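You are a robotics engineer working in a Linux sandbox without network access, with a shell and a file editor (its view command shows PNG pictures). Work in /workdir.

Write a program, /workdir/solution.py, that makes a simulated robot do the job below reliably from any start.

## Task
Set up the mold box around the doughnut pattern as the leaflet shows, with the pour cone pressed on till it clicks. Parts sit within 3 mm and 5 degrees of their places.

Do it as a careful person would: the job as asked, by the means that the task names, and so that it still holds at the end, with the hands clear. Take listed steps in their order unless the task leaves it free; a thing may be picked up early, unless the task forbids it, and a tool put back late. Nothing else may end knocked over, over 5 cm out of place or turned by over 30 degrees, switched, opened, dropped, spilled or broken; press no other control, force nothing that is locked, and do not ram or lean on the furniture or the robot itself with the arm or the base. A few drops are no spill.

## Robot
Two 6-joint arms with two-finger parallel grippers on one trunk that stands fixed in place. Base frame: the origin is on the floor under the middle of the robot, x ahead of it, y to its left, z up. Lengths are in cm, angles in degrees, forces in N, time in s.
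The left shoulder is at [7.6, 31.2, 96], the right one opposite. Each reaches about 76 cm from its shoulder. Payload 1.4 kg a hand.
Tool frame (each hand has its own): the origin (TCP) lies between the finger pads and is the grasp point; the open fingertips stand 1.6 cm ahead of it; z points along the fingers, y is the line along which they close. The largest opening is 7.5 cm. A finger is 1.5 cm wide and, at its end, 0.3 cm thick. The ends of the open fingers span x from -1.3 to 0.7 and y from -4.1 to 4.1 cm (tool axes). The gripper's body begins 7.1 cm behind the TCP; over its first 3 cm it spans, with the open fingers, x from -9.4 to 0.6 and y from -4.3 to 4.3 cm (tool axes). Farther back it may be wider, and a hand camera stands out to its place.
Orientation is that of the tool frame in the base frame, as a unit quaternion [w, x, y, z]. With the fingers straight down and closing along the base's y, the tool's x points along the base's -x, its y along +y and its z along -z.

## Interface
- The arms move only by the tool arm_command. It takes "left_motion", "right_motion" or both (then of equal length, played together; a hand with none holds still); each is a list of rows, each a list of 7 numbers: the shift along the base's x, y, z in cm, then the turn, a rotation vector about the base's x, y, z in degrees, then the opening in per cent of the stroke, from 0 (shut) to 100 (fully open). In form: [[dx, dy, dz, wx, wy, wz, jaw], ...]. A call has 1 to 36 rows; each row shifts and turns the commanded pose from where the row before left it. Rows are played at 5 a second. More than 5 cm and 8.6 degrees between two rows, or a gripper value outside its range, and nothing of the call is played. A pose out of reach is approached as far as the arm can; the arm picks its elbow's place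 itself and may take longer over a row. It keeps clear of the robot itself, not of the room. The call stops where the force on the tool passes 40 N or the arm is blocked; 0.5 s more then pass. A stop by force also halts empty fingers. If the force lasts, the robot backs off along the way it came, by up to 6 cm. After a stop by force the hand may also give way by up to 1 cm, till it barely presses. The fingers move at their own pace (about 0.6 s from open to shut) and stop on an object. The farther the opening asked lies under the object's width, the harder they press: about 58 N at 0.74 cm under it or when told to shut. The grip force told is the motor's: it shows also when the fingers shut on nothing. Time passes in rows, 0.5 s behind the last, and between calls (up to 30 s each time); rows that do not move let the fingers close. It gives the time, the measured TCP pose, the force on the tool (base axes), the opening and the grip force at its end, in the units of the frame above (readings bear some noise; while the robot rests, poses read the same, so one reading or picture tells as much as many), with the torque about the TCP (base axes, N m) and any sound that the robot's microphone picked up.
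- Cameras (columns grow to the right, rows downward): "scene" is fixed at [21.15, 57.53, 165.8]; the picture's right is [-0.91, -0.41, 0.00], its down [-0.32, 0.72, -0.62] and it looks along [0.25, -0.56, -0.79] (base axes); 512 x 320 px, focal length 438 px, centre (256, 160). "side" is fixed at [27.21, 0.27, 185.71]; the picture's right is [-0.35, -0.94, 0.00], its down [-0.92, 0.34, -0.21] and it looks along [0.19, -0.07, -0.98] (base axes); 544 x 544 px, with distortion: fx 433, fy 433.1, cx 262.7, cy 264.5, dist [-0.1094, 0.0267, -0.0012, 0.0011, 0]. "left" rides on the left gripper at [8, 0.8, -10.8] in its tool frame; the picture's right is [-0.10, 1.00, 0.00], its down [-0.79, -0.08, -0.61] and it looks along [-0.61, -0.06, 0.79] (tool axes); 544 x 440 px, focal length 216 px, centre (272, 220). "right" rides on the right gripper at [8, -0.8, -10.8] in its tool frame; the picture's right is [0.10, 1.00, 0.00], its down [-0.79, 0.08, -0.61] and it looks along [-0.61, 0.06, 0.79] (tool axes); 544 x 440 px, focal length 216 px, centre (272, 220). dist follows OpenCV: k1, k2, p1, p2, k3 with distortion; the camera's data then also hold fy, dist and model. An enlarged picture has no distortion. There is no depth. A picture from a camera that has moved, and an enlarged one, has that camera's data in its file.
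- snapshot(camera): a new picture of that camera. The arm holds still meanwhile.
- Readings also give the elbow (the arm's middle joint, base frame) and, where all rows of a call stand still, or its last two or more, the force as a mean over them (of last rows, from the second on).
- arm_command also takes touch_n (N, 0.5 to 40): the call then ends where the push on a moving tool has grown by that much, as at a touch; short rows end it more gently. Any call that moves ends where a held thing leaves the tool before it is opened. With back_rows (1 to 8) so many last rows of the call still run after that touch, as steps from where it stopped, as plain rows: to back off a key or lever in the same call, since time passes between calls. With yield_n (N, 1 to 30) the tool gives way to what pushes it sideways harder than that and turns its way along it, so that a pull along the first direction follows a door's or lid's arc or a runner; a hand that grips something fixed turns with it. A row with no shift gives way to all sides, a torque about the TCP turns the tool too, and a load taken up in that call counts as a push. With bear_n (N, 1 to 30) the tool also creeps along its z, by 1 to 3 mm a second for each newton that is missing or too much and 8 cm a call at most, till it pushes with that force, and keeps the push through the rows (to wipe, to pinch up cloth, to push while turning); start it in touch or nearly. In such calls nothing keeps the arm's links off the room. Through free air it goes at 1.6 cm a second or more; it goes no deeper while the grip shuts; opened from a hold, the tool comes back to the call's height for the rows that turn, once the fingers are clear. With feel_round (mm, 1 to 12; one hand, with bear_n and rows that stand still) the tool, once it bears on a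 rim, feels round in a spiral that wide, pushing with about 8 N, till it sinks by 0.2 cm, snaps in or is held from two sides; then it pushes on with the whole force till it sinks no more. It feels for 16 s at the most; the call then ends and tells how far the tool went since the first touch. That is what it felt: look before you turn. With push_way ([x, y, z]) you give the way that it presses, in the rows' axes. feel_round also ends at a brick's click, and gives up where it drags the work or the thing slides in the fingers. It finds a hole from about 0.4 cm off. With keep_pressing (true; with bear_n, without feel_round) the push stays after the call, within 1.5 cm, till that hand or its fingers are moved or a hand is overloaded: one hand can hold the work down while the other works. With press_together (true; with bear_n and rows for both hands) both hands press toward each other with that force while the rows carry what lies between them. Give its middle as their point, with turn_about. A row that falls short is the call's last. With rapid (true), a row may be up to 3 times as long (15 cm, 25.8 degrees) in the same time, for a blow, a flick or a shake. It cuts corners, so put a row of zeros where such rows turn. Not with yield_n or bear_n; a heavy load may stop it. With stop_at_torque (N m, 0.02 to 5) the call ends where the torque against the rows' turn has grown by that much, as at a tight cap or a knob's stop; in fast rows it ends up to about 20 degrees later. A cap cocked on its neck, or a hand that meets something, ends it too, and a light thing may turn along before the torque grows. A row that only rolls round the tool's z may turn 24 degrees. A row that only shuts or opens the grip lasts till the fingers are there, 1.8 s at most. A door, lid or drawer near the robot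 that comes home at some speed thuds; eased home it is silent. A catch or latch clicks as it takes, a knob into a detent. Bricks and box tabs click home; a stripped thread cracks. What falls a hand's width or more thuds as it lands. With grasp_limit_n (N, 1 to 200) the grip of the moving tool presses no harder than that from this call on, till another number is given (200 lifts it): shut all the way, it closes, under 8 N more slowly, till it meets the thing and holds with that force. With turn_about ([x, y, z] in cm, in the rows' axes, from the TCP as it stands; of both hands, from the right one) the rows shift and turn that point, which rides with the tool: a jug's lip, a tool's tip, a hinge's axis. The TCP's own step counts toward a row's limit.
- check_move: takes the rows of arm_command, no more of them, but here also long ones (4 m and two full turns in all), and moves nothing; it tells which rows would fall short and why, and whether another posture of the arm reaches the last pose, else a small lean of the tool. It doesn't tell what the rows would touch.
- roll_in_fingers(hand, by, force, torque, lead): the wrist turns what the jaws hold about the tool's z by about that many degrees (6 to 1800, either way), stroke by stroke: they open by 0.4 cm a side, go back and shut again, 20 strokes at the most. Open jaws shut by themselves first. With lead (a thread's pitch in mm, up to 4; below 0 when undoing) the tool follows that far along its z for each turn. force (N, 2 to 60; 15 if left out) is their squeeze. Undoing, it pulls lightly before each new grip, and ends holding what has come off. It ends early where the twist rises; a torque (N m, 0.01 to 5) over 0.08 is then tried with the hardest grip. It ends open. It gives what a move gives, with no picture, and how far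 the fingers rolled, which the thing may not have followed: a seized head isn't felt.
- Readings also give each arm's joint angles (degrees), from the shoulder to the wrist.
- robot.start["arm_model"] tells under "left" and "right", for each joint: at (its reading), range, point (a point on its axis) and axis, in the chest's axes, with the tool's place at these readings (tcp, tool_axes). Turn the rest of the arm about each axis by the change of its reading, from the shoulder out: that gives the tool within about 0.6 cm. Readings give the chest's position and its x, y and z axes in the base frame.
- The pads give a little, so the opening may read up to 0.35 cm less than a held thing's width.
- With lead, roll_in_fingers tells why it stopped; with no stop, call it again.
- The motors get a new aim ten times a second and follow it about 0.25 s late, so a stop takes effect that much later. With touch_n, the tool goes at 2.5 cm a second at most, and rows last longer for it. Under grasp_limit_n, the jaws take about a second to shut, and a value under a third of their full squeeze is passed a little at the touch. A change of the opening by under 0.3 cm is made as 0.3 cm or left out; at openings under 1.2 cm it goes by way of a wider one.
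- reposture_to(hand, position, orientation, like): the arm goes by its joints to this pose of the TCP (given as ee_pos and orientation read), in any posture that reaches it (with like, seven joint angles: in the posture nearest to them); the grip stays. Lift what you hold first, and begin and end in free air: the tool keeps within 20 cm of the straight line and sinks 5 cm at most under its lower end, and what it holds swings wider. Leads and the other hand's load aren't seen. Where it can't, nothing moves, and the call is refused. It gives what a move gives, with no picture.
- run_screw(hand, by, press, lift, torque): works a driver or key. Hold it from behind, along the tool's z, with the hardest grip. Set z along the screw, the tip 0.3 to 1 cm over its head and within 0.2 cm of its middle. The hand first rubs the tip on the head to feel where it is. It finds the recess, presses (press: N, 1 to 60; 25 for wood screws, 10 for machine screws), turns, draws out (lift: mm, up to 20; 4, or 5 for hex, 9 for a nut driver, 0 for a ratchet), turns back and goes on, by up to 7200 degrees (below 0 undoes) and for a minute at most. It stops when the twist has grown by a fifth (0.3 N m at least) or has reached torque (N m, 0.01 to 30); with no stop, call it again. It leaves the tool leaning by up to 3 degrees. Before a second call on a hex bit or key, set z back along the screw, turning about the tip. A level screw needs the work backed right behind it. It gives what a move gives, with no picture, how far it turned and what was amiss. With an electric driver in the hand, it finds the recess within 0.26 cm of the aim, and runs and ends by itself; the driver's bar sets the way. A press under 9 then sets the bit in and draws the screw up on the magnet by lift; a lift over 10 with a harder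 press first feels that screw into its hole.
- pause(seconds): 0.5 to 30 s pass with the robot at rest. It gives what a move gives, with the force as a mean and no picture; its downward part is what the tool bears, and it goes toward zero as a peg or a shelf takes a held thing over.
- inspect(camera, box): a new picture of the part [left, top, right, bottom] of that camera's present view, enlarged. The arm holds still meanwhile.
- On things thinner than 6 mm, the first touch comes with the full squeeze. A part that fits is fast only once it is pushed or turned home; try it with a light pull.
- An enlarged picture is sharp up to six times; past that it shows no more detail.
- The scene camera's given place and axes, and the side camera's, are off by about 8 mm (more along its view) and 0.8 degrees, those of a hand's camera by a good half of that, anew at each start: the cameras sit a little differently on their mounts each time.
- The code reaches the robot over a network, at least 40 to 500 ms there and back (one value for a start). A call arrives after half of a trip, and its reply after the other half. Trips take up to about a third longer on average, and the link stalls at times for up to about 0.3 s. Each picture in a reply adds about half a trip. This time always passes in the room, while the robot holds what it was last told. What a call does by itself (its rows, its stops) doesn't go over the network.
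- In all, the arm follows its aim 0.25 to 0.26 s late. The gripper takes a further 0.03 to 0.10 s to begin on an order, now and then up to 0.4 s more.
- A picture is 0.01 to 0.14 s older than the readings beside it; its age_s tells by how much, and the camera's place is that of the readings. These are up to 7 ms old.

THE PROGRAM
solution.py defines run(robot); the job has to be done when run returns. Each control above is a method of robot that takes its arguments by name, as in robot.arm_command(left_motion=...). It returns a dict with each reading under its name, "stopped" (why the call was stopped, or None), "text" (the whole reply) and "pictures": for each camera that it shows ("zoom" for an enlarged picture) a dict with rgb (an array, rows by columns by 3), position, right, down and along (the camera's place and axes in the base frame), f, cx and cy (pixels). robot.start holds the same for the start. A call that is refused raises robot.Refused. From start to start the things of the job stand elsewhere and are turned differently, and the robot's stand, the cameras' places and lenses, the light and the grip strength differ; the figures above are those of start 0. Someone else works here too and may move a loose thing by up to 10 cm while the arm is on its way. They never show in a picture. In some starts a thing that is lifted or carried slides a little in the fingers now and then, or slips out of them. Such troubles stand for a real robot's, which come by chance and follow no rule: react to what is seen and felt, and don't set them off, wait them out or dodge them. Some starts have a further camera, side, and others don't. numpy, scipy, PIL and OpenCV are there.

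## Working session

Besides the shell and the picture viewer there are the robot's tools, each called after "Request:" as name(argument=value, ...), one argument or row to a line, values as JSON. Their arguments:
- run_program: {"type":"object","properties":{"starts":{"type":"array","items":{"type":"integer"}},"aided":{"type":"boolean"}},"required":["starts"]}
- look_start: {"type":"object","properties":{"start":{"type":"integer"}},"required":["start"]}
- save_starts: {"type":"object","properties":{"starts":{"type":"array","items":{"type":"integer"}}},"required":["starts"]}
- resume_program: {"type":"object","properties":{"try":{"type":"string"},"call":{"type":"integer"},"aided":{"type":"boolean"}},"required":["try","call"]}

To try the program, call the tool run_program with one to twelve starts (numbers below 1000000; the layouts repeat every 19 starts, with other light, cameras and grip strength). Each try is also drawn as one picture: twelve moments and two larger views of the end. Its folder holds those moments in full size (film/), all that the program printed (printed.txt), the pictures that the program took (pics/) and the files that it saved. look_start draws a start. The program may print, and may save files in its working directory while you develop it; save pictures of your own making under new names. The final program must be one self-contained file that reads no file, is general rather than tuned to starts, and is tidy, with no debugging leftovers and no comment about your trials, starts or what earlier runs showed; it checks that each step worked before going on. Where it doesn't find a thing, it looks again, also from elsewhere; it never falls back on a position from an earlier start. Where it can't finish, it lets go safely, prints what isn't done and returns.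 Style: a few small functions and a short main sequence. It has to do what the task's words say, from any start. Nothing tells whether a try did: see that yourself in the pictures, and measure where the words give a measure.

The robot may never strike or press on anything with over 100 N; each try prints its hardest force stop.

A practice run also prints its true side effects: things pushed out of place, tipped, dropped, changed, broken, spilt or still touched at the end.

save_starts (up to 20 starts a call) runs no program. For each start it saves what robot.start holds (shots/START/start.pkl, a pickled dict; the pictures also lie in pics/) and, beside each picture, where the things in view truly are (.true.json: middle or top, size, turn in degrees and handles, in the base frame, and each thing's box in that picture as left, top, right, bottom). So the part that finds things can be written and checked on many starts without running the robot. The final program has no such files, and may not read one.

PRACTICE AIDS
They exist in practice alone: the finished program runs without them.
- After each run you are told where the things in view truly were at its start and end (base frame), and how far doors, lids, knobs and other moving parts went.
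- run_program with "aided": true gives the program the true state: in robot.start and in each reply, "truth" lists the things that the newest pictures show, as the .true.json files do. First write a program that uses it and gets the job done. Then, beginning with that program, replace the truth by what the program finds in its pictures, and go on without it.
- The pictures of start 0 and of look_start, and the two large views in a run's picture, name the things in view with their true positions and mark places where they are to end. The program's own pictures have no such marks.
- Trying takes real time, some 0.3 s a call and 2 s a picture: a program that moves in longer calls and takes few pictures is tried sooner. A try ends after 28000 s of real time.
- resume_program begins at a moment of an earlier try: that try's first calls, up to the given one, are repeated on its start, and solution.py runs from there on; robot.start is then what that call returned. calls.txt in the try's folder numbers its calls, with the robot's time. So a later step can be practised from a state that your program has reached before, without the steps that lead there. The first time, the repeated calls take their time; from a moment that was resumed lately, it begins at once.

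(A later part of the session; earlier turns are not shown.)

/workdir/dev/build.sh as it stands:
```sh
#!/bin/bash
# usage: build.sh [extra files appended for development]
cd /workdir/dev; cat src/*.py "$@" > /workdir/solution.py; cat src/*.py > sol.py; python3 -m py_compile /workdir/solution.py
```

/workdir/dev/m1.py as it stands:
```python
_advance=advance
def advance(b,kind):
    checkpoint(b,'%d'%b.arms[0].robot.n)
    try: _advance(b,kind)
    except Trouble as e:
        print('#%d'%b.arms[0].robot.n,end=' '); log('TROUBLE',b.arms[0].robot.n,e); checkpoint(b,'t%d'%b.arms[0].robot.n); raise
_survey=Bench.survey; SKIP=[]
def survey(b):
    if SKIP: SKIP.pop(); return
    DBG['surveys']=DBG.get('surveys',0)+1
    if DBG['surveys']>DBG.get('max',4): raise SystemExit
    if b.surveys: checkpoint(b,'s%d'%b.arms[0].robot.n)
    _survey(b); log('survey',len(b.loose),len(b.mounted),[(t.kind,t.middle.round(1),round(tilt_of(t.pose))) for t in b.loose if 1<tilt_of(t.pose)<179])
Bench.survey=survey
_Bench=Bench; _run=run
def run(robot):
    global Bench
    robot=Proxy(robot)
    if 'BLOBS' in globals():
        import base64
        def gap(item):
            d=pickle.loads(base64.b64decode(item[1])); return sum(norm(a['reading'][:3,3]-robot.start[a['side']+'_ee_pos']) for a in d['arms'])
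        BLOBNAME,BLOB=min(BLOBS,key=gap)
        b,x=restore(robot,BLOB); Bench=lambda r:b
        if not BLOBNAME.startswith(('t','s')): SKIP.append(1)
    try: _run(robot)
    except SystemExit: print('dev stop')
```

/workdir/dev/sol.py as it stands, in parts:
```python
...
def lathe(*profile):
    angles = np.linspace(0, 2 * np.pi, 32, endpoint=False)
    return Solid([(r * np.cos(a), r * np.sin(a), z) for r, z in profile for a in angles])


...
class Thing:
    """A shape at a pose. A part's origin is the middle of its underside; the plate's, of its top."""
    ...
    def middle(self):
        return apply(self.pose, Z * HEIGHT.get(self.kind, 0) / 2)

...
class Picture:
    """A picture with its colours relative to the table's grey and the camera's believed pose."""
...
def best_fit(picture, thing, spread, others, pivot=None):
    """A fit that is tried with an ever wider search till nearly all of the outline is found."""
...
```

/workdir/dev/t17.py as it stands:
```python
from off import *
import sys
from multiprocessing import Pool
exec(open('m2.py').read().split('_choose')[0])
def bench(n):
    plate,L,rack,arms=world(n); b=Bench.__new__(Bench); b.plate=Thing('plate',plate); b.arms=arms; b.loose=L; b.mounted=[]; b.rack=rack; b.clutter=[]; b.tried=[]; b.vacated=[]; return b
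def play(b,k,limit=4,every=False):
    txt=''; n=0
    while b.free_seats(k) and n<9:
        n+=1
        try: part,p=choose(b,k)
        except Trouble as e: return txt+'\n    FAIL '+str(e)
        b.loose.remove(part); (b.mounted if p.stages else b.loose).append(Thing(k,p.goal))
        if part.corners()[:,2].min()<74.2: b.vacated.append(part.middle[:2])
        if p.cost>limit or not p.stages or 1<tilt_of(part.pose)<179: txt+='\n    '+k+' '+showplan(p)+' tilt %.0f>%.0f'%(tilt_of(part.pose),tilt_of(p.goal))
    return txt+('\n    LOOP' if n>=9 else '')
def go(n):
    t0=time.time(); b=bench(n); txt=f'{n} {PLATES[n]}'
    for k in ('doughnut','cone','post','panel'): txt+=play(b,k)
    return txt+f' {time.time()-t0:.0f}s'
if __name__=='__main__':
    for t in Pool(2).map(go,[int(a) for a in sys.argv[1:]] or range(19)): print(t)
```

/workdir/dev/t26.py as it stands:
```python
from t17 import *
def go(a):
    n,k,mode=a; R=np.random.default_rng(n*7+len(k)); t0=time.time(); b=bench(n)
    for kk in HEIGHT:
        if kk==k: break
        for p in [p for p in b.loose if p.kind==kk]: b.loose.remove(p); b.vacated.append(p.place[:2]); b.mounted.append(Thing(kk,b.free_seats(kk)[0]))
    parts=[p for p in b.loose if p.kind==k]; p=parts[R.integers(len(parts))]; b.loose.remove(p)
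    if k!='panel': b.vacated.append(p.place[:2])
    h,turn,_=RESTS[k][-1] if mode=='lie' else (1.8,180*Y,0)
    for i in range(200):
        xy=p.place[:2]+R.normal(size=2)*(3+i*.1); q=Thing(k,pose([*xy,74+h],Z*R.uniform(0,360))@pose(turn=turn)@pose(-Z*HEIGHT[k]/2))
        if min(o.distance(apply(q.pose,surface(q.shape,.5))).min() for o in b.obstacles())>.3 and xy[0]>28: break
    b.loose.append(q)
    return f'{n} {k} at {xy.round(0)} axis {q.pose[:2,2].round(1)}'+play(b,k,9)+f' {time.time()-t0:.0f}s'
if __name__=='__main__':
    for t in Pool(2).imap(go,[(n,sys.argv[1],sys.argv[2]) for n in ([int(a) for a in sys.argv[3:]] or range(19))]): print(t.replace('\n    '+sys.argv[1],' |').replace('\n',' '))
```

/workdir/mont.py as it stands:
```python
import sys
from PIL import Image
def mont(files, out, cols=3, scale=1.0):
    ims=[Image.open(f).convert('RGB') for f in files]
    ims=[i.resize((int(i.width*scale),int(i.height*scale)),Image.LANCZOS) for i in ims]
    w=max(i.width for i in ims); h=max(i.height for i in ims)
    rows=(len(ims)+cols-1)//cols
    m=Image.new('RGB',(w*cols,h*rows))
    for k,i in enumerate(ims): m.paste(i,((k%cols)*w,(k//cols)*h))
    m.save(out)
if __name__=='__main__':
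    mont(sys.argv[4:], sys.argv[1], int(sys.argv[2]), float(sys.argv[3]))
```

```bash
cd /workdir/dev; export OMP_NUM_THREADS=1; ./build.sh debug.py m2.py m1.py; (nice python3 t26.py panel lie > /tmp/panel.txt 2>&1; nice python3 t26.py cone inv > /tmp/coneinv.txt 2>&1; nice python3 t26.py doughnut lie > /tmp/dough.txt 2>&1) > /dev/null 2>&1 &
```

```text
(no output)
```

Request:
run_program(
  starts=[57,61,63,64,66,68,70,71,72,73,74,75],
)

```text
start 57: the program ran to its end; ended at 1812 s after 629 calls; force stops 0; side effects: none; picture: runs/043_start57/film.png
truly, at the start (base frame, cm): doughnut pattern middle [42.8, -25.4, 74.9], turned 26.0 degrees; corner post middle [49.6, 17.4, 77.5], turned -23.0 degrees; corner post middle [66.3, 2.7, 77.5], turned -17.0 degrees; corner post middle [55.7, -13.7, 77.5], turned 31.0 degrees; corner post middle [45.2, -13.8, 77.5], turned -169.0 degrees; mold panel middle [59.6, 33.8, 77.3], turned -23.0 degrees; mold panel middle [58.2, 30.5, 77.3], turned -23.0 degrees; mold panel middle [56.8, 27.2, 77.3], turned -23.0 degrees; mold panel middle [55.4, 23.9, 77.3], turned -23.0 degrees; pour cone middle [46.2, -7.9, 75.8], turned 124.0 degrees; letter c block middle [41.8, -43.5, 75.6], turned -90.0 degrees; letter a block middle [41.8, -36.0, 75.6], turned -90.0 degrees; letter t block middle [50.3, -43.5, 75.6], turned -90.0 degrees; letter m block middle [50.3, -36.0, 75.6], turned -90.0 degrees; display sign middle [49.8, 61.2, 83.5], turned 180.0 degrees; tube lid middle [40.8, 71.0, 74.7], turned 180.0 degrees
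truly, at the end (base frame, cm): doughnut pattern middle [52.9, 5.5, 77.1], turned 43.0 degrees; corner post middle [58.8, 11.5, 78.3], turned 0.0 degrees; corner post middle [46.8, 11.5, 78.3], turned -90.0 degrees; corner post middle [46.8, -0.6, 78.3], turned 0.0 degrees; corner post middle [58.8, -0.6, 78.3], turned -180.0 degrees; mold panel middle [52.9, -0.6, 79.0], turned 0.0 degrees; mold panel middle [46.9, 5.4, 79.0], turned -90.0 degrees; mold panel middle [52.9, 11.5, 79.0], turned -1.0 degrees; mold panel middle [58.8, 5.4, 79.0], turned -90.0 degrees; pour cone middle [52.8, 5.5, 79.8], turned 156.0 degrees; letter c block middle [41.8, -43.5, 75.6], turned -90.0 degrees; letter a block middle [41.8, -36.0, 75.6], turned -90.0 degrees; display sign middle [49.8, 61.2, 83.5], turned 180.0 degrees; letter t block middle [50.3, -43.5, 75.6], turned -90.0 degrees; letter m block middle [50.3, -36.0, 75.6], turned -90.0 degrees; sign rest middle [49.8, 61.5, 75.0], turned -90.0 degrees
#226 Setback: the grasp missed the post.
#322 Setback: the grasp missed the post.
The mold box is set up.

start 61: the program ran to its end; ended at 1006 s after 393 calls; force stops 0; side effects: none; picture: runs/043_start61/film.png
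truly, at the start (base frame, cm): doughnut pattern middle [53.5, -26.9, 74.9], turned -166.0 degrees; corner post middle [34.9, -34.7, 77.5], turned 20.0 degrees; corner post middle [60.4, -15.1, 77.5], turned -76.0 degrees; corner post middle [28.8, -11.1, 77.5], turned -155.0 degrees; corner post middle [49.7, -40.7, 77.5], turned 60.0 degrees; mold panel middle [56.6, 17.0, 77.3], turned -15.0 degrees; mold panel middle [55.6, 13.5, 77.3], turned -15.0 degrees; mold panel middle [54.7, 10.0, 77.3], turned -15.0 degrees; mold panel middle [53.7, 6.5, 77.3], turned -15.0 degrees; pour cone middle [42.5, -23.8, 75.8], turned 61.0 degrees; display sign middle [44.8, 46.2, 83.5], turned 180.0 degrees; mold base middle [47.8, -9.5, 76.5], turned -90.0 degrees; tube lid middle [35.8, 56.0, 74.7], turned 180.0 degrees; sign rest middle [44.8, 46.5, 75.0], turned -90.0 degrees; tube lid middle [44.6, 56.0, 74.7], turned 180.0 degrees; letter a block middle [36.8, -51.0, 75.6], turned -90.0 degrees
truly, at the end (base frame, cm): doughnut pattern middle [47.9, -9.5, 77.1], turned -135.0 degrees; corner post middle [53.8, -15.5, 78.3], turned 90.0 degrees; corner post middle [53.8, -3.5, 78.3], turned -90.0 degrees; corner post middle [41.8, -15.5, 78.3], turned -90.0 degrees; corner post middle [41.8, -3.5, 78.3], turned 90.0 degrees; mold panel middle [47.9, -15.5, 79.0], turned 0.0 degrees; mold panel middle [41.8, -9.5, 79.0], turned -90.0 degrees; mold panel middle [47.9, -3.5, 79.0], turned 0.0 degrees; mold panel middle [53.8, -9.4, 79.0], turned 90.0 degrees; pour cone middle [47.8, -9.5, 79.8], turned 79.0 degrees; display sign middle [44.8, 46.2, 83.5], turned 180.0 degrees; letter a block middle [36.8, -51.0, 75.6], turned -90.0 degrees; tube lid middle [35.8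, 56.0, 74.7], turned 180.0 degrees; letter c block middle [36.8, -58.5, 75.6], turned -90.0 degrees; letter m block middle [45.3, -51.0, 75.6], turned -90.0 degrees; sign rest middle [44.8, 46.5, 75.0], turned -90.0 degrees
The mold box is set up.

start 63: the program ran to its end; ended at 1062 s after 348 calls; force stops 0; side effects: none; picture: runs/043_start63/film.png
truly, at the start (base frame, cm): doughnut pattern middle [37.0, -8.7, 74.9], turned 12.0 degrees; corner post middle [70.8, 4.4, 77.5], turned -114.0 degrees; corner post middle [60.3, -26.2, 77.5], turned -176.0 degrees; corner post middle [46.0, -23.0, 77.5], turned 17.0 degrees; corner post middle [52.9, -18.6, 77.5], turned 67.0 degrees; mold panel middle [46.0, 24.0, 77.3], turned 33.0 degrees; mold panel middle [47.9, 21.0, 77.3], turned 33.0 degrees; mold panel middle [49.9, 17.9, 77.3], turned 33.0 degrees; mold panel middle [51.8, 14.9, 77.3], turned 33.0 degrees; pour cone middle [45.3, -12.0, 75.8], turned 102.0 degrees; letter c block middle [46.8, -48.5, 75.6], turned -90.0 degrees; letter a block middle [46.8, -41.0, 75.6], turned -90.0 degrees; display sign middle [54.8, 56.2, 83.5], turned 180.0 degrees; letter t block middle [55.3, -48.5, 75.6], turned -90.0 degrees; letter m block middle [55.3, -41.0, 75.6], turned -90.0 degrees; tube lid middle [45.8, 66.0, 74.7], turned 180.0 degrees
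truly, at the end (base frame, cm): doughnut pattern middle [58.2, 0.7, 78.0], turned 3.0 degrees; corner post middle [70.8, 4.4, 77.5], turned -114.0 degrees; corner post middle [60.3, -26.2, 77.5], turned -176.0 degrees; corner post middle [46.0, -23.0, 77.5], turned 17.0 degrees; corner post middle [52.9, -18.6, 77.5], turned 67.0 degrees; mold panel middle [46.0, 24.0, 77.3], turned 33.0 degrees; mold panel middle [47.9, 21.0, 77.3], turned 33.0 degrees; mold panel middle [49.9, 17.9, 77.3], turned 33.0 degrees; mold panel middle [51.8, 14.9, 77.3], turned 33.0 degrees; pour cone middle [45.3, -12.0, 75.8], turned 102.0 degrees; display sign middle [54.8, 56.2, 83.5], turned 180.0 degrees; letter a block middle [46.8, -41.0, 75.6], turned -90.0 degrees; letter c block middle [46.8, -48.5, 75.6], turned -90.0 degrees; sign rest middle [54.8, 56.5, 75.0], turned -90.0 degrees; tube lid middle [45.8, 66.0, 74.7], turned 180.0 degrees; slotted block middle [48.9, 19.5, 74.8], turned -57.0 degrees
#80 Setback: the doughnut is not where it was.
#189 Setback: the doughnut is not in its seat.
#268 Setback: no doughnut was found.
#347 Setback: no doughnut was found.
dev stop

start 64: the program ran to its end; ended at 1705 s after 559 calls; force stops 0; side effects: none; picture: runs/043_start64/film.png
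truly, at the start (base frame, cm): doughnut pattern middle [28.5, -23.8, 74.9], turned -69.0 degrees; corner post middle [39.9, -16.7, 77.5], turned 50.0 degrees; corner post middle [35.2, -22.4, 77.5], turned -127.0 degrees; corner post middle [43.3, -23.1, 77.5], turned 12.0 degrees; corner post middle [40.5, -12.4, 77.5], turned -95.0 degrees; mold panel middle [33.9, 31.0, 77.3], turned 27.0 degrees; mold panel middle [35.5, 27.8, 77.3], turned 27.0 degrees; mold panel middle [37.1, 24.6, 77.3], turned 27.0 degrees; mold panel middle [38.8, 21.4, 77.3], turned 27.0 degrees; pour cone middle [53.1, -19.6, 75.8], turned 56.0 degrees; slotted block middle [36.3, 26.2, 74.8], turned -63.0 degrees; mold base middle [47.8, 5.5, 76.5], turned -90.0 degrees; letter a block middle [36.8, -36.0, 75.6], turned -90.0 degrees; letter m block middle [45.3, -36.0, 75.6], turned -90.0 degrees; letter c block middle [36.8, -43.5, 75.6], turned -90.0 degrees; letter t block middle [45.3, -43.5, 75.6], turned -90.0 degrees
truly, at the end (base frame, cm): doughnut pattern middle [47.9, 5.5, 77.1], turned -87.0 degrees; corner post middle [41.8, 11.5, 78.3], turned 90.0 degrees; corner post middle [53.8, -0.5, 78.3], turned -90.0 degrees; corner post middle [41.8, -0.5, 78.3], turned 1.0 degrees; corner post middle [53.8, 11.5, 78.3], turned 0.0 degrees; mold panel middle [53.8, 5.6, 79.0], turned -90.0 degrees; mold panel middle [47.9, -0.6, 79.0], turned 0.0 degrees; mold panel middle [41.9, 5.5, 79.0], turned -90.0 degrees; mold panel middle [47.9, 11.5, 79.0], turned 0.0 degrees; pour cone middle [47.8, 5.5, 79.8], turned 86.0 degrees; letter c block middle [36.8, -43.5, 75.6], turned -90.0 degrees; letter a block middle [36.8, -36.0, 75.6], turned -90.0 degrees; letter t block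 middle [45.3, -43.5, 75.6], turned -90.0 degrees; letter m block middle [45.3, -36.0, 75.6], turned -90.0 degrees; slotted block middle [36.3, 26.3, 74.8], turned -64.0 degrees; display sign middle [44.8, 61.2, 83.5], turned 180.0 degrees
#134 Setback: the post is not where it was.
#219 Setback: the post is not where it was.
The mold box is set up.

start 66: the program ran to its end; ended at 976 s after 382 calls; force stops 0; side effects: none; picture: runs/043_start66/film.png
truly, at the start (base frame, cm): doughnut pattern middle [52.0, -8.7, 74.9], turned 81.0 degrees; corner post middle [47.0, -22.5, 77.5], turned -113.0 degrees; corner post middle [40.0, -13.2, 77.5], turned -112.0 degrees; corner post middle [48.7, -15.6, 77.5], turned 23.0 degrees; corner post middle [68.2, -15.6, 77.5], turned 116.0 degrees; mold panel middle [40.9, 30.9, 77.3], turned 3.0 degrees; mold panel middle [41.1, 27.3, 77.3], turned 3.0 degrees; mold panel middle [41.3, 23.7, 77.3], turned 3.0 degrees; mold panel middle [41.5, 20.1, 77.3], turned 3.0 degrees; pour cone middle [32.2, -0.8, 75.8], turned -113.0 degrees; letter c block middle [36.8, -43.5, 75.6], turned -90.0 degrees; letter a block middle [36.8, -36.0, 75.6], turned -90.0 degrees; letter t block middle [45.3, -43.5, 75.6], turned -90.0 degrees; letter m block middle [45.3, -36.0, 75.6], turned -90.0 degrees; slotted block middle [41.2, 25.5, 74.8], turned -87.0 degrees; mold base middle [47.8, 5.5, 76.5], turned -90.0 degrees
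truly, at the end (base frame, cm): doughnut pattern middle [47.9, 5.5, 77.1], turned 82.0 degrees; corner post middle [41.8, 11.5, 78.3], turned -90.0 degrees; corner post middle [53.8, 11.5, 78.3], turned -90.0 degrees; corner post middle [41.8, -0.5, 78.3], turned 0.0 degrees; corner post middle [53.8, -0.5, 78.3], turned 90.0 degrees; mold panel middle [41.8, 5.5, 79.0], turned -90.0 degrees; mold panel middle [47.9, -0.6, 79.0], turned 0.0 degrees; mold panel middle [47.9, 11.5, 79.0], turned -1.0 degrees; mold panel middle [53.8, 5.6, 79.0], turned -90.0 degrees; pour cone middle [47.8, 5.5, 79.8], turned -100.0 degrees; letter c block middle [36.8, -43.5, 75.6], turned -90.0 degrees; letter a block middle [36.8, -36.0, 75.6], turned -90.0 degrees; letter t block middle [45.3, -43.5, 75.6], turned -90.0 degrees; letter m block middle [45.3, -36.0, 75.6], turned -90.0 degrees; display sign middle [44.8, 61.2, 83.5], turned 180.0 degrees; slotted block middle [41.2, 25.6, 74.8], turned -87.0 degrees
The mold box is set up.

start 68: the program ran to its end; ended at 1121 s after 396 calls; force stops 0; side effects: none; picture: runs/043_start68/film.png
truly, at the start (base frame, cm): doughnut pattern middle [34.0, -11.4, 74.9], turned 110.0 degrees; corner post middle [65.9, -22.1, 77.5], turned -158.0 degrees; corner post middle [48.3, -15.6, 77.5], turned -116.0 degrees; corner post middle [60.8, 18.0, 77.5], turned 109.0 degrees; corner post middle [47.4, -20.6, 77.5], turned -127.0 degrees; mold panel middle [40.7, 38.9, 77.3], turned -25.0 degrees; mold panel middle [39.2, 35.6, 77.3], turned -25.0 degrees; mold panel middle [37.6, 32.4, 77.3], turned -25.0 degrees; mold panel middle [36.1, 29.1, 77.3], turned -25.0 degrees; pour cone middle [31.1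, 13.4, 75.8], turned 151.0 degrees; letter c block middle [36.8, -38.5, 75.6], turned -90.0 degrees; letter a block middle [36.8, -31.0, 75.6], turned -90.0 degrees; letter t block middle [45.3, -38.5, 75.6], turned -90.0 degrees; slotted block middle [38.4, 34.0, 74.8], turned -115.0 degrees; letter m block middle [45.3, -31.0, 75.6], turned -90.0 degrees; mold base middle [47.8, 10.5, 76.5], turned -90.0 degrees
truly, at the end (base frame, cm): doughnut pattern middle [47.9, 10.3, 77.1], turned 133.0 degrees; corner post middle [41.8, 4.5, 78.3], turned 180.0 degrees; corner post middle [41.8, 16.5, 78.3], turned -90.0 degrees; corner post middle [53.8, 16.5, 78.3], turned 90.0 degrees; corner post middle [53.8, 4.5, 78.3], turned 180.0 degrees; mold panel middle [41.9, 10.4, 79.0], turned -90.0 degrees; mold panel middle [47.9, 4.4, 79.0], turned 0.0 degrees; mold panel middle [47.9, 16.5, 79.0], turned 0.0 degrees; mold panel middle [53.8, 10.6, 79.0], turned -90.0 degrees; pour cone middle [47.8, 10.5, 79.8], turned 149.0 degrees; letter c block middle [36.8, -38.5, 75.6], turned -90.0 degrees; slotted block middle [38.4, 33.9, 74.8], turned -115.0 degrees; letter a block middle [36.8, -31.0, 75.6], turned -90.0 degrees; letter t block middle [45.3, -38.5, 75.6], turned -90.0 degrees; letter m block middle [45.3, -31.0, 75.6], turned -90.0 degrees; display sign middle [44.8, 66.2, 83.5], turned 180.0 degrees
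The mold box is set up.

start 70: the program ran to its end; ended at 1073 s after 338 calls; force stops 0; side effects: none; picture: runs/043_start70/film.png
truly, at the start (base frame, cm): doughnut pattern middle [40.9, -23.2, 74.9], turned 51.0 degrees; corner post middle [62.0, -11.6, 77.5], turned -48.0 degrees; corner post middle [55.6, -20.9, 77.5], turned 44.0 degrees; corner post middle [56.2, -25.3, 77.5], turned -24.0 degrees; corner post middle [57.3, -12.3, 77.5], turned 96.0 degrees; mold panel middle [38.3, 31.2, 77.3], turned 16.0 degrees; mold panel middle [39.3, 27.7, 77.3], turned 16.0 degrees; mold panel middle [40.2, 24.3, 77.3], turned 16.0 degrees; mold panel middle [41.2, 20.8, 77.3], turned 16.0 degrees; pour cone middle [48.8, -7.8, 75.8], turned 178.0 degrees; letter c block middle [41.8, -43.5, 75.6], turned -90.0 degrees; slotted block middle [39.7, 26.0, 74.8], turned -74.0 degrees; letter a block middle [41.8, -36.0, 75.6], turned -90.0 degrees; letter t block middle [50.3, -43.5, 75.6], turned -90.0 degrees; letter m block middle [50.3, -36.0, 75.6], turned -90.0 degrees; mold base middle [52.8, 5.5, 76.5], turned -90.0 degrees
truly, at the end (base frame, cm): doughnut pattern middle [52.7, 5.5, 77.1], turned 69.0 degrees; corner post middle [62.0, -11.6, 77.5], turned -48.0 degrees; corner post middle [55.6, -20.9, 77.5], turned 44.0 degrees; corner post middle [56.2, -25.3, 77.5], turned -24.0 degrees; corner post middle [57.3, -12.3, 77.5], turned 96.0 degrees; mold panel middle [38.3, 31.2, 77.3], turned 16.0 degrees; mold panel middle [39.3, 27.7, 77.3], turned 16.0 degrees; mold panel middle [40.2, 24.3, 77.3], turned 16.0 degrees; mold panel middle [41.2, 20.8, 77.3], turned 16.0 degrees; pour cone middle [48.8, -7.8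, 75.8], turned 178.0 degrees; letter a block middle [41.8, -36.0, 75.6], turned -90.0 degrees; letter c block middle [41.8, -43.5, 75.6], turned -90.0 degrees; display sign middle [49.8, 61.2, 83.5], turned 180.0 degrees; slotted block middle [39.7, 26.0, 74.8], turned -74.0 degrees; letter m block middle [50.3, -36.0, 75.6], turned -90.0 degrees; letter t block middle [50.3, -43.5, 75.6], turned -90.0 degrees
#101 Setback: the doughnut is not in its seat.
#179 Setback: no doughnut was found.
#256 Setback: no doughnut was found.
#337 Setback: no doughnut was found.
dev stop

start 71: the program ran to its end; ended at 1045 s after 338 calls; force stops 0; side effects: none; picture: runs/043_start71/film.png
truly, at the start (base frame, cm): doughnut pattern middle [37.0, 2.7, 74.9], turned 134.0 degrees; corner post middle [41.1, -31.6, 77.5], turned -153.0 degrees; corner post middle [57.7, -8.8, 77.5], turned -18.0 degrees; corner post middle [49.1, -9.8, 77.5], turned -89.0 degrees; corner post middle [50.8, -23.8, 77.5], turned -128.0 degrees; mold panel middle [45.2, 29.6, 77.3], turned -6.0 degrees; mold panel middle [44.9, 26.1, 77.3], turned -6.0 degrees; mold panel middle [44.5, 22.5, 77.3], turned -6.0 degrees; mold panel middle [44.2, 18.9, 77.3], turned -6.0 degrees; pour cone middle [56.3, -26.6, 75.8], turned -72.0 degrees; display sign middle [49.8, 61.2, 83.5], turned 180.0 degrees; letter a block middle [41.8, -36.0, 75.6], turned -90.0 degrees; mold base middle [52.8, 5.5, 76.5], turned -90.0 degrees; tube lid middle [40.8, 71.0, 74.7], turned 180.0 degrees; sign rest middle [49.8, 61.5, 75.0], turned -90.0 degrees; letter m block middle [50.3, -36.0, 75.6], turned -90.0 degrees
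truly, at the end (base frame, cm): doughnut pattern middle [52.7, 5.4, 77.1], turned 126.0 degrees; corner post middle [41.1, -31.6, 77.5], turned -153.0 degrees; corner post middle [57.7, -8.8, 77.5], turned -18.0 degrees; corner post middle [49.1, -9.8, 77.5], turned -89.0 degrees; corner post middle [50.8, -23.8, 77.5], turned -128.0 degrees; mold panel middle [45.2, 29.6, 77.3], turned -6.0 degrees; mold panel middle [44.9, 26.1, 77.3], turned -6.0 degrees; mold panel middle [44.5, 22.5, 77.3], turned -6.0 degrees; mold panel middle [44.2, 18.9, 77.3], turned -6.0 degrees; pour cone middle [56.3, -26.6, 75.8], turned -72.0 degrees; letter c block middle [41.8, -43.5, 75.6], turned -90.0 degrees; letter a block middle [41.8, -36.0, 75.6], turned -90.0 degrees; letter t block middle [50.3, -43.5, 75.6], turned -90.0 degrees; letter m block middle [50.3, -36.0, 75.6], turned -90.0 degrees; slotted block middle [44.7, 24.3, 74.8], turned -96.0 degrees; display sign middle [49.8, 61.2, 83.5], turned 180.0 degrees
#83 Setback: the doughnut slipped out of the fingers.
#184 Setback: the doughnut is not in its seat.
#259 Setback: no doughnut was found.
#337 Setback: no doughnut was found.
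dev stop

start 72: the program ran to its end; ended at 924 s after 303 calls; force stops 0; side effects: none; picture: runs/043_start72/film.png
truly, at the start (base frame, cm): doughnut pattern middle [55.5, -23.9, 74.9], turned 28.0 degrees; corner post middle [67.5, 9.5, 77.5], turned 147.0 degrees; corner post middle [48.3, -11.1, 77.5], turned 7.0 degrees; corner post middle [34.7, -10.6, 77.5], turned 40.0 degrees; corner post middle [47.8, -4.2, 77.5], turned 97.0 degrees; mold panel middle [55.2, 38.3, 77.3], turned -36.0 degrees; mold panel middle [53.1, 35.4, 77.3], turned -36.0 degrees; mold panel middle [51.0, 32.5, 77.3], turned -36.0 degrees; mold panel middle [48.9, 29.6, 77.3], turned -36.0 degrees; pour cone middle [68.8, -12.4, 75.8], turned -64.0 degrees; letter a block middle [41.8, -31.0, 75.6], turned -90.0 degrees; display sign middle [49.8, 66.2, 83.5], turned 180.0 degrees; letter m block middle [50.3, -31.0, 75.6], turned -90.0 degrees; letter c block middle [41.8, -38.5, 75.6], turned -90.0 degrees; mold base middle [52.8, 10.5, 76.5], turned -90.0 degrees; sign rest middle [49.8, 66.5, 75.0], turned -90.0 degrees
truly, at the end (base frame, cm): doughnut pattern middle [50.1, -7.4, 74.9], turned 73.0 degrees; corner post middle [67.5, 9.5, 77.5], turned 147.0 degrees; corner post middle [48.2, -11.3, 77.5], turned 7.0 degrees; corner post middle [34.7, -10.6, 77.5], turned 40.0 degrees; corner post middle [47.5, -3.9, 77.5], turned 103.0 degrees; mold panel middle [55.2, 38.3, 77.3], turned -36.0 degrees; mold panel middle [53.1, 35.4, 77.3], turned -36.0 degrees; mold panel middle [51.0, 32.5, 77.3], turned -36.0 degrees; mold panel middle [48.9, 29.6, 77.3], turned -36.0 degrees; pour cone middle [68.8, -12.4, 75.8], turned -64.0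 degrees; letter c block middle [41.8, -38.5, 75.6], turned -90.0 degrees; letter a block middle [41.8, -31.0, 75.6], turned -90.0 degrees; letter t block middle [50.3, -38.5, 75.6], turned -90.0 degrees; slotted block middle [52.0, 34.0, 74.8], turned -126.0 degrees; letter m block middle [50.3, -31.0, 75.6], turned -90.0 degrees; display sign middle [49.8, 66.2, 83.5], turned 180.0 degrees
#80 Setback: the right arm was stopped on its way.
Setback: the doughnut slipped out of the fingers.
#150 Setback: no doughnut was found.
#225 Setback: no doughnut was found.
#302 Setback: no doughnut was found.
dev stop

start 73: the program ran to its end; ended at 1463 s after 515 calls; force stops 0; side effects: none; picture: runs/043_start73/film.png
truly, at the start (base frame, cm): doughnut pattern middle [37.1, 16.8, 74.9], turned 125.0 degrees; corner post middle [54.3, -29.4, 77.5], turned 135.0 degrees; corner post middle [55.1, -19.3, 77.5], turned -149.0 degrees; corner post middle [40.0, -13.2, 77.5], turned -172.0 degrees; corner post middle [42.3, -27.7, 77.5], turned -50.0 degrees; mold panel middle [55.8, 25.9, 77.3], turned 11.0 degrees; mold panel middle [56.5, 22.3, 77.3], turned 11.0 degrees; mold panel middle [57.2, 18.8, 77.3], turned 11.0 degrees; mold panel middle [57.9, 15.3, 77.3], turned 11.0 degrees; pour cone middle [40.2, -22.6, 75.8], turned -91.0 degrees; display sign middle [44.8, 56.2, 83.5], turned 180.0 degrees; letter c block middle [36.8, -48.5, 75.6], turned -90.0 degrees; letter a block middle [36.8, -41.0, 75.6], turned -90.0 degrees; tube lid middle [35.8, 66.0, 74.7], turned 180.0 degrees; sign rest middle [44.8, 56.5, 75.0], turned -90.0 degrees; letter t block middle [45.3, -48.5, 75.6], turned -90.0 degrees
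truly, at the end (base frame, cm): doughnut pattern middle [47.7, 0.4, 77.1], turned 110.0 degrees; corner post middle [53.8, -5.5, 78.3], turned 180.0 degrees; corner post middle [41.8, -5.5, 78.3], turned 180.0 degrees; corner post middle [41.8, 6.5, 78.3], turned 180.0 degrees; corner post middle [53.8, 6.5, 78.3], turned -90.0 degrees; mold panel middle [58.8, 0.7, 75.4], turned -90.0 degrees; mold panel middle [55.3, 0.1, 79.0], turned -90.0 degrees; mold panel middle [57.2, 18.6, 77.3], turned 11.0 degrees; mold panel middle [57.9, 15.1, 77.3], turned 11.0 degrees; pour cone middle [47.8, 0.5, 79.8], turned -59.0 degrees; display sign middle [44.8, 56.2, 83.5], turned 180.0 degrees; letter a block middle [36.8, -41.0, 75.6], turned -90.0 degrees; letter c block middle [36.8, -48.5, 75.6], turned -90.0 degrees; letter m block middle [45.3, -41.0, 75.6], turned -90.0 degrees; letter t block middle [45.3, -48.5, 75.6], turned -90.0 degrees; sign rest middle [44.8, 56.5, 75.0], turned -90.0 degrees
#75 Setback: the doughnut is not where it was.
#369 Setback: the panel is not in its seat.
#486 Setback: the panel is not in its seat.
Setback: the left arm was stopped on its way.
dev stop

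start 74: the program ran to its end; ended at 1289 s after 506 calls; force stops 0; side effects: none; picture: runs/043_start74/film.png
truly, at the start (base frame, cm): doughnut pattern middle [50.3, -15.2, 74.9], turned -172.0 degrees; corner post middle [66.6, 2.5, 77.5], turned 157.0 degrees; corner post middle [63.0, 17.6, 77.5], turned 38.0 degrees; corner post middle [43.2, -15.4, 77.5], turned -112.0 degrees; corner post middle [40.1, -21.3, 77.5], turned 128.0 degrees; mold panel middle [49.1, 30.6, 77.3], turned 29.0 degrees; mold panel middle [50.9, 27.4, 77.3], turned 29.0 degrees; mold panel middle [52.6, 24.3, 77.3], turned 29.0 degrees; mold panel middle [54.4, 21.1, 77.3], turned 29.0 degrees; pour cone middle [58.2, -15.4, 75.8], turned -82.0 degrees; letter c block middle [41.8, -43.5, 75.6], turned -90.0 degrees; letter a block middle [41.8, -36.0, 75.6], turned -90.0 degrees; letter t block middle [50.3, -43.5, 75.6], turned -90.0 degrees; display sign middle [49.8, 61.2, 83.5], turned -180.0 degrees; letter m block middle [50.3, -36.0, 75.6], turned -90.0 degrees; tube lid middle [40.8, 71.0, 74.7], turned 180.0 degrees
truly, at the end (base frame, cm): doughnut pattern middle [52.9, 5.6, 77.1], turned -126.0 degrees; corner post middle [46.8, -0.5, 78.3], turned 90.0 degrees; corner post middle [46.8, 11.5, 78.3], turned 0.0 degrees; corner post middle [58.8, -0.5, 78.3], turned -91.0 degrees; corner post middle [58.8, 11.5, 78.3], turned -180.0 degrees; mold panel middle [52.7, -0.5, 79.0], turned 0.0 degrees; mold panel middle [46.8, 5.4, 79.0], turned -90.0 degrees; mold panel middle [58.8, 5.5, 79.0], turned 90.0 degrees; mold panel middle [52.8, 11.5, 79.0], turned -1.0 degrees; pour cone middle [52.8, 5.5, 79.8], turned -65.0 degrees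; letter c block middle [41.8, -43.5, 75.6], turned -90.0 degrees; letter a block middle [41.8, -36.0, 75.6], turned -90.0 degrees; letter t block middle [50.3, -43.5, 75.6], turned -90.0 degrees; letter m block middle [50.3, -36.0, 75.6], turned -90.0 degrees; display sign middle [49.8, 61.2, 83.5], turned -180.0 degrees; slotted block middle [51.8, 25.8, 74.8], turned -61.0 degrees
#198 Setback: the post is not where it was.
The mold box is set up.

start 75: the program ran to its end; ended at 1121 s after 410 calls; force stops 1, the hardest at 40 N; side effects: none; picture: runs/043_start75/film.png
truly, at the start (base frame, cm): doughnut pattern middle [52.0, -24.3, 74.9], turned -37.0 degrees; corner post middle [40.4, -13.7, 77.5], turned -158.0 degrees; corner post middle [42.2, -36.2, 77.5], turned 147.0 degrees; corner post middle [64.0, 4.5, 77.5], turned -20.0 degrees; corner post middle [65.2, -37.3, 77.5], turned -82.0 degrees; mold panel middle [54.1, 16.9, 77.3], turned 6.0 degrees; mold panel middle [54.5, 13.3, 77.3], turned 6.0 degrees; mold panel middle [54.9, 9.7, 77.3], turned 6.0 degrees; mold panel middle [55.3, 6.1, 77.3], turned 6.0 degrees; pour cone middle [51.9, -37.8, 75.8], turned -100.0 degrees; display sign middle [54.8, 46.2, 83.5], turned 180.0 degrees; tube lid middle [45.8, 56.0, 74.7], turned 180.0 degrees; sign rest middle [54.8, 46.5, 75.0], turned -90.0 degrees; tube lid middle [54.6, 56.0, 74.7], turned 180.0 degrees; ballast weight middle [45.8, 65.0, 75.4], turned 180.0 degrees; letter a block middle [46.8, -51.0, 75.6], turned -90.0 degrees
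truly, at the end (base frame, cm): doughnut pattern middle [57.9, -9.4, 77.1], turned -22.0 degrees; corner post middle [63.8, -3.5, 78.3], turned 180.0 degrees; corner post middle [51.8, -15.5, 78.3], turned -180.0 degrees; corner post middle [51.8, -3.5, 78.3], turned 0.0 degrees; corner post middle [63.8, -15.5, 78.3], turned -90.0 degrees; mold panel middle [57.9, -3.5, 79.0], turned 0.0 degrees; mold panel middle [63.8, -9.5, 79.0], turned 89.0 degrees; mold panel middle [57.9, -15.5, 79.0], turned 0.0 degrees; mold panel middle [51.8, -9.5, 79.0], turned 90.0 degrees; pour cone middle [57.8, -9.5, 79.8], turned -68.0 degrees; display sign middle [54.8, 46.2, 83.5], turned 180.0 degrees; tube lid middle [45.8, 56.0, 74.7], turned 180.0 degrees; letter a block middle [46.8, -51.0, 75.6], turned -90.0 degrees; sign rest middle [54.8, 46.5, 75.0], turned -90.0 degrees; ballast weight middle [45.8, 65.0, 75.4], turned 180.0 degrees; letter c block middle [46.8, -58.5, 75.6], turned -90.0 degrees
The mold box is set up.
```

```bash
cd /workdir/runs; for s in 63 70 71 72; do echo "== $s"; cat 043_start$s/log.txt | cut -c1-200; done; grep -h -A6 "doughnut [lr]" 043_start{57,61,64,66,68,73,74,75}/log.txt | grep seated
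```

```text
== 63
survey 10 0 []
#76 doughnut l1.5 t30 a-1 h-45>-24 [ 38. -10.]>[58.  1.]
    align sighting 0.3 False
  seen None
TROUBLE 80 the doughnut is not where it was
survey 10 0 []
#161 doughnut r1.6 t30 a-1 h45>35 [ 38. -10.]>[58.  1.]
  seen (array([-0.5 , -0.67,  0.58]), '0.71')
  seen (array([0.05, 0.02, 0.43]), '0.68')
    align set_in 0.3 [-0.5  0.   0.4  0.   0.3  0.4]
    align take_aim 0.12 [ 0.2 -0.2 -0.  -0.2 -0.1 -0.2]
  entered [-0.   -0.08  0.86] True
  seated None
TROUBLE 189 the doughnut is not in its seat
survey 9 0 []
TROUBLE 268 no doughnut was found
survey 9 0 []
TROUBLE 347 no doughnut was found
== 70
survey 10 0 []
#73 doughnut r1.5 t30 a-1 h15>31 [ 41. -26.]>[53.  4.]
  seen (array([-0.77,  0.02,  0.54]), '0.87')
  seen (array([0.06, 0.17, 0.35]), '0.82')
    align set_in 0.3 [-0.7  0.   0.  -0.5  0.4  1. ]
    align take_aim 0.12 [ 0.1 -0.1 -0.  -0.2 -0.  -0. ]
  entered [ 0.03 -0.03  0.99] True
  seated (array([-0.4 , -0.2 ,  0.36]), '0.75')
TROUBLE 101 the doughnut is not in its seat
survey 9 0 []
TROUBLE 179 no doughnut was found
survey 9 0 []
TROUBLE 256 no doughnut was found
survey 9 0 []
TROUBLE 337 no doughnut was found
== 71
survey 10 0 []
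#69 doughnut l0.7 t20 a-0 h-43>-34 [37.  3.]>[53.  5.]
  seen (array([-0.1 , -0.14,  0.37]), '0.95')
  seen (array([0.03, 0.02, 0.33]), '0.92')
TROUBLE 83 the doughnut slipped out of the fingers
survey 10 0 []
#156 doughnut r1.4 t30 a-1 h44>41 [39.  5.]>[53.  5.]
  seen (array([-0.49, -0.63,  0.45]), '0.91')
  seen (array([0.1 , 0.01, 0.33]), '0.88')
    align set_in 0.3 [-0.5 -0.5  0.5 -0.1  0.3 -0.3]
    align take_aim 0.12 [-0.   0.1 -0.   0.   0.1  0.1]
  entered [-0.01 -0.06  0.92] True
  seated (array([-0.34, -0.3 ,  0.35]), '0.70')
TROUBLE 184 the doughnut is not in its seat
survey 9 0 []
TROUBLE 259 no doughnut was found
survey 9 0 []
TROUBLE 337 no doughnut was found
== 72
survey 10 0 []
#68 doughnut r2.2 t40 a-1 h0>47 [ 57. -23.]>[52. 11.]
    align sighting 0.3 False
  seen (array([-1.08, -0.06,  0.35]), '0.74')
    align sighting 0.3 False
  seen (array([-0.06, -0.13,  0.08]), '0.76')
TROUBLE 80 the right arm was stopped on its way
survey 9 0 []
TROUBLE 150 no doughnut was found
survey 9 0 []
TROUBLE 225 no doughnut was found
survey 9 0 []
TROUBLE 302 no doughnut was found
  seated (array([-0.05, -0.06,  0.24]), '0.73')
  seated (array([-0.02, -0.06,  0.28]), '0.72')
  seated (array([-0.06, -0.1 ,  0.2 ]), '0.68')
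  seated (array([ 0.  , -0.08,  0.23]), '0.74')
  seated (array([-0.07,  0.03,  0.19]), '0.68')
  seated (array([-0.05, -0.08,  0.23]), '0.69')
  seated (array([-0.07,  0.  ,  0.27]), '0.73')
```

```bash
cd /workdir/runs; L=""; for s in 63 70 71 57 61 66; do L="$L $(ls 043_start$s/fits/*doughnut.jpg | tail -1)"; done; echo $L; python3 /workdir/mont.py /workdir/pics/m.png 3 0.8 $L; cut -c1-330 /tmp/panel.txt; cut -c1-250 /tmp/coneinv.txt | head -8; cut -c1-200 /tmp/dough.txt | grep -E "FAIL|RELAY|LOOP"
```

```text
043_start63/fits/011_doughnut.jpg 043_start70/fits/009_doughnut.jpg 043_start71/fits/013_doughnut.jpg 043_start57/fits/009_doughnut.jpg 043_start61/fits/009_doughnut.jpg 043_start66/fits/009_doughnut.jpg
0 panel at [69. 30.] axis [-0.9  0.4]     FAIL the panel is out of reach 26s
1 panel at [66. 22.] axis [ 1. -0.]     FAIL the panel is out of reach 28s
2 panel at [43. 12.] axis [ 0.5 -0.8] | r8.1 t90 a-2 h33>-20 [44.  9.]>[ 48. -16.] L4 tilt 90>0 43s
3 panel at [66. 28.] axis [-0.1  1. ] | l11.0 t90 a-1 h4>30 [66. 30.]>[48.  6.] L8 tilt 90>0 39s
4 panel at [43.  7.] axis [ 0.8 -0.5] | r8.0 t90 a2 h58>-20 [45.  5.]>[ 48. -16.] L4 tilt 90>0 88s
5 panel at [71. 26.] axis [ 0.7 -0.7]     FAIL the panel is out of reach 46s
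6 panel at [38. 30.] axis [-0.3  1. ] | l10.3 t90 a2 h18>80 [37. 33.]>[64.  0.] L8 tilt 90>0 192s
7 panel at [45. 35.] axis [-0.7  0.7] | l8.1 t90 a2 h43>10 [43. 37.]>[48. 12.] L4 tilt 90>0 176s
8 panel at [52. 21.] axis [-1. -0.] | l12.8 t90 a-3 h-89>30 [55. 21.]>[53. 12.] L8 tilt 90>0 44s
9 panel at [31. 30.] axis [-0.8 -0.6] | l10.9 t90 a2 h124>-80 [33. 31.]>[54.  5.] L8 tilt 90>0 40s
10 panel at [34. 35.] axis [-0.9  0.5] | l7.8 t90 a0 h61>-80 [36. 34.]>[47.  6.] L4 tilt 90>0 42s
11 panel at [49. 28.] axis [ 1.  -0.3] | l9.3 t90 a-2 h74>0 [46. 28.]>[48. 16.] L8 tilt 90>0 58s
12 panel at [67. 34.] axis [0.2 1. ] | l10.9 t90 a-3 h-14>30 [68. 37.]>[48.  6.] L8 tilt 90>0 75s
13 panel at [33. 18.] axis [0.8 0.6] | l8.0 t90 a-2 h-52>10 [35. 20.]>[53. 12.] L4 tilt 90>0 121s
14 panel at [55. 22.] axis [-1.  -0.1] | l8.1 t90 a0 h96>-80 [58. 22.]>[47.  6.] L4 tilt 90>0 124s
15 panel at [38. 41.] axis [ 1. -0.] | l10.7 t90 a2 h88>-80 [40. 41.]>[59. 10.] L8 tilt 90>0 77s
16 panel at [55. 31.] axis [ 0.2 -1. ]     FAIL the panel is out of reach 91s
17 panel at [40. 26.] axis [0.9 0.4] | l10.5 t90 a2 h-69>80 [42. 27.]>[59.  5.] L8 tilt 90>0 70s
18 panel at [50. 26.] axis [ 0.5 -0.9] | l7.0 t90 a-0 h28>-90 [51. 23.]>[ 52. -10.] L4 tilt 90>0 37s
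0 cone at [44. -8.] axis [ 0. -0.]     FAIL the cone is out of reach 34s
1 cone at [ 39. -29.] axis [-0. -0.]     FAIL the cone is out of reach 25s
2 cone at [ 63. -37.] axis [-0.  0.]     FAIL the cone is out of reach 17s
3 cone at [ 58. -28.] axis [0. 0.]     FAIL the cone is out of reach 21s
4 cone at [ 45. -22.] axis [-0.  0.]     FAIL the cone is out of reach 22s
5 cone at [ 46. -18.] axis [0. 0.]     FAIL the cone is out of reach 28s
6 cone at [44. -8.] axis [-0.  0.]     FAIL the cone is out of reach 30s
7 cone at [ 53. -22.] axis [-0.  0.]     FAIL the cone is out of reach 23s
17 doughnut at [ 45. -21.] axis [0. 0.] | r3.9 t10 a-0 h-27>15 [ 45. -21.]>[ 50. -15.] RELAY tilt 0>0 4s
```

View /workdir/pics/m.png

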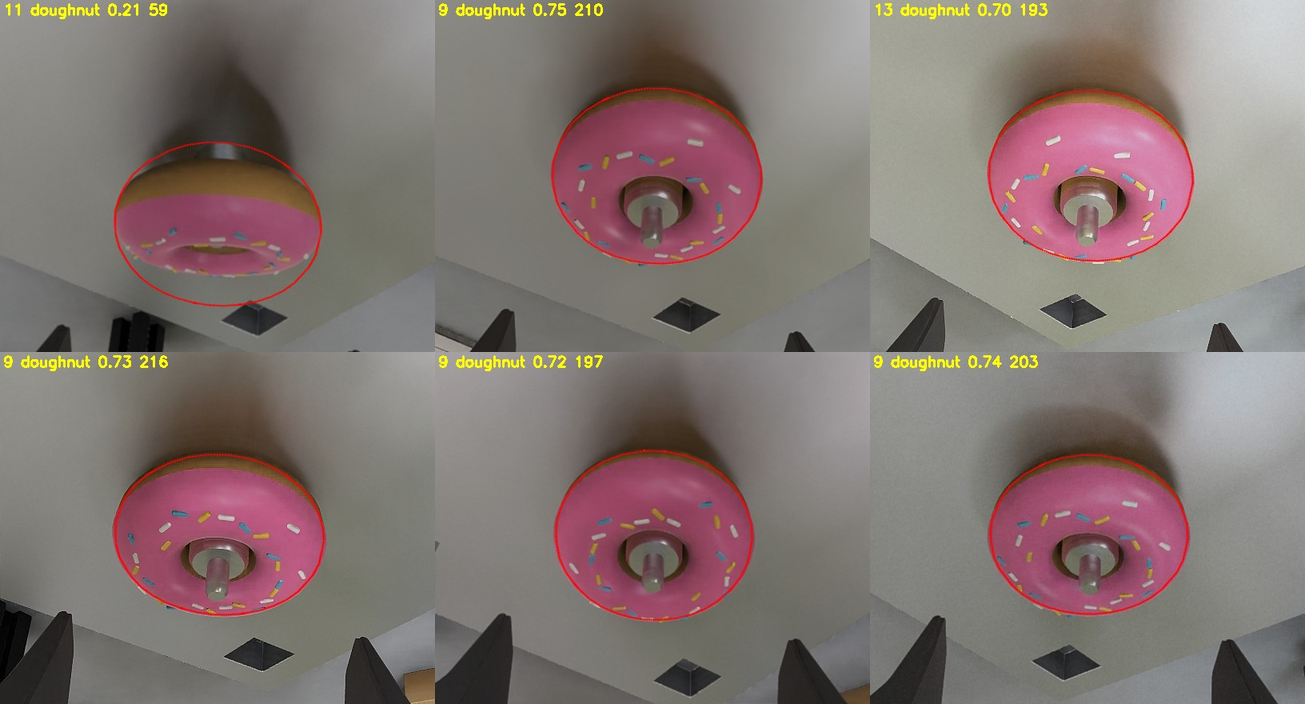

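```bash
cd /workdir/runs; for s in 57 61 63 64 66 68 70 71 72 73 74 75; do echo $s $(grep -A8 "doughnut [lr]" 043_start$s/log.txt | grep -E "doughnut [lr]|entered" | sed -n '1,3p' | cut -c1-40); done; grep -h -A8 '"doughnut pattern"' ../shots/0/pics/000_side.true.json | head -3 | cut -c1-300; cd ../dev; cat > t31.py <<'E'
from off import *
import sys
from multiprocessing import Pool
def load(f):
    data,cam,grey,(k,P),spread,others,pivot=pickle.load(open(f,'rb'))
    O=[Thing(*o) for o in others]; return Picture(data,cam,grey,O),k,P,spread,O,pivot
F=[f for f in sorted(glob.glob('/workdir/runs/043*/fits/*doughnut.pkl'))]
def go(par):
    R,r,zc,h=par; shape=[lathe(*[(R+r*np.sin(a),zc-h*np.cos(a)) for a in np.linspace(0,np.pi,13)])]; out={}
    for f in F:
        p,k,P,spread,O,pivot=load(f); t=Thing(k,P,shape); s=best_fit(p,t,spread,O,pivot)
        if s.support>.6: out.setdefault('held' if spread[1]<.1 else 'seat' if spread[0]<.3 else 'seen',[]).append([s.middle[2]-t.middle[2],s.support,s.swell])
    return par,{k:(np.mean(v,0).round(2).tolist(),np.std(v,0)[0].round(2),len(v)) for k,v in out.items()}
if __name__=='__main__':
    for r in Pool(2).imap(go,[(1.9,.9,.9,.9),(1.9,.95,.9,.9),(1.9,.95,.95,.95),(1.9,1.0,.95,.95)]): print(*r)
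E
OMP_NUM_THREADS=1 python3 t31.py; cd ../runs;  python3 /workdir/mont.py /workdir/pics/m.png 3 0.8 043_start63/fits/{002,009}_doughnut.jpg 043_start70/fits/007_doughnut.jpg 043_start71/fits/011_doughnut.jpg 043_start72/fits/00{2,4}_doughnut.jpg
```

```text
57 #66 doughnut r1.5 t30 a-1 h14>32 [ 43. - entered [-0.35 -0.11 0.3 ] True
61 #72 doughnut r0.7 t20 a-0 h-0>29 [ 54. - entered [-0.36 -0.04 0.4 ] True
63 #76 doughnut l1.5 t30 a-1 h-45>-24 [ 38. #161 doughnut r1.6 t30 a-1 h45>35 [ 38. entered [-0. -0.08 0.86] True
64 #65 doughnut r1.9 t25 a-0 h59>44 [ 28. - entered [-0.26 0.01 0.32] True
66 #73 doughnut r1.2 t25 a-0 h43>42 [ 52. - entered [-0.36 0.04 0.5 ] True
68 #66 doughnut l0.8 t20 a-0 h-59>-31 [ 33. entered [-0.22 0.03 0.47] True
70 #73 doughnut r1.5 t30 a-1 h15>31 [ 41. - entered [ 0.03 -0.03 0.99] True
71 #69 doughnut l0.7 t20 a-0 h-43>-34 [37. #156 doughnut r1.4 t30 a-1 h44>41 [39. entered [-0.01 -0.06 0.92] True
72 #68 doughnut r2.2 t40 a-1 h0>47 [ 57. -2
73 #71 doughnut l0.8 t20 a-0 h-15>-27 [35. #152 doughnut l1.4 t30 a-1 h-15>-27 [44. entered [-0.19 -0.07 0.22] True
74 #73 doughnut r1.6 t30 a-1 h-0>46 [ 49. - entered [-0.19 0.09 0.44] True
75 #67 doughnut r1.1 t25 a-0 h1>17 [ 55. -2 entered [-0.31 0.01 0.58] True
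{"time_s": 0.0, "things": [{"name": "doughnut pattern", "centre": [42.8, -25.4, 74.9], "size": [5.6, 5.6, 1.8], "yaw": 26.0, "tilt": 0, "foot_top_z": [74.0, 75.8], "box": [323, 254, 345, 275]}, {"name": "corner post", "centre": [49.6, 17.4, 77.5], "size": [2.0, 2.0, 7.0], "yaw": -23.0, "tilt": 0, "f
(1.9, 0.9, 0.9, 0.9) {'seen': ([0.34, 0.85, 1.48], np.float64(0.14), 26), 'held': ([-0.1, 0.89, 0.34], np.float64(0.17), 11), 'seat': ([0.26, 0.71, 2.43], np.float64(0.08), 10)}
(1.9, 0.95, 0.9, 0.9) {'seen': ([0.25, 0.81, 0.89], np.float64(0.15), 26), 'held': ([-0.18, 0.89, -0.15], np.float64(0.19), 11), 'seat': ([0.21, 0.69, 1.26], np.float64(0.06), 10)}
(1.9, 0.95, 0.95, 0.95) {'seen': ([0.15, 0.85, 1.07], np.float64(0.13), 26), 'held': ([-0.22, 0.89, -0.51], np.float64(0.16), 11), 'seat': ([0.12, 0.72, 1.32], np.float64(0.05), 10)}
(1.9, 1.0, 0.95, 0.95) {'seen': ([0.07, 0.82, 0.46], np.float64(0.15), 26), 'held': ([-0.36, 0.9, -0.31], np.float64(0.23), 11), 'seat': ([0.09, 0.71, 0.04], np.float64(0.03), 10)}
```

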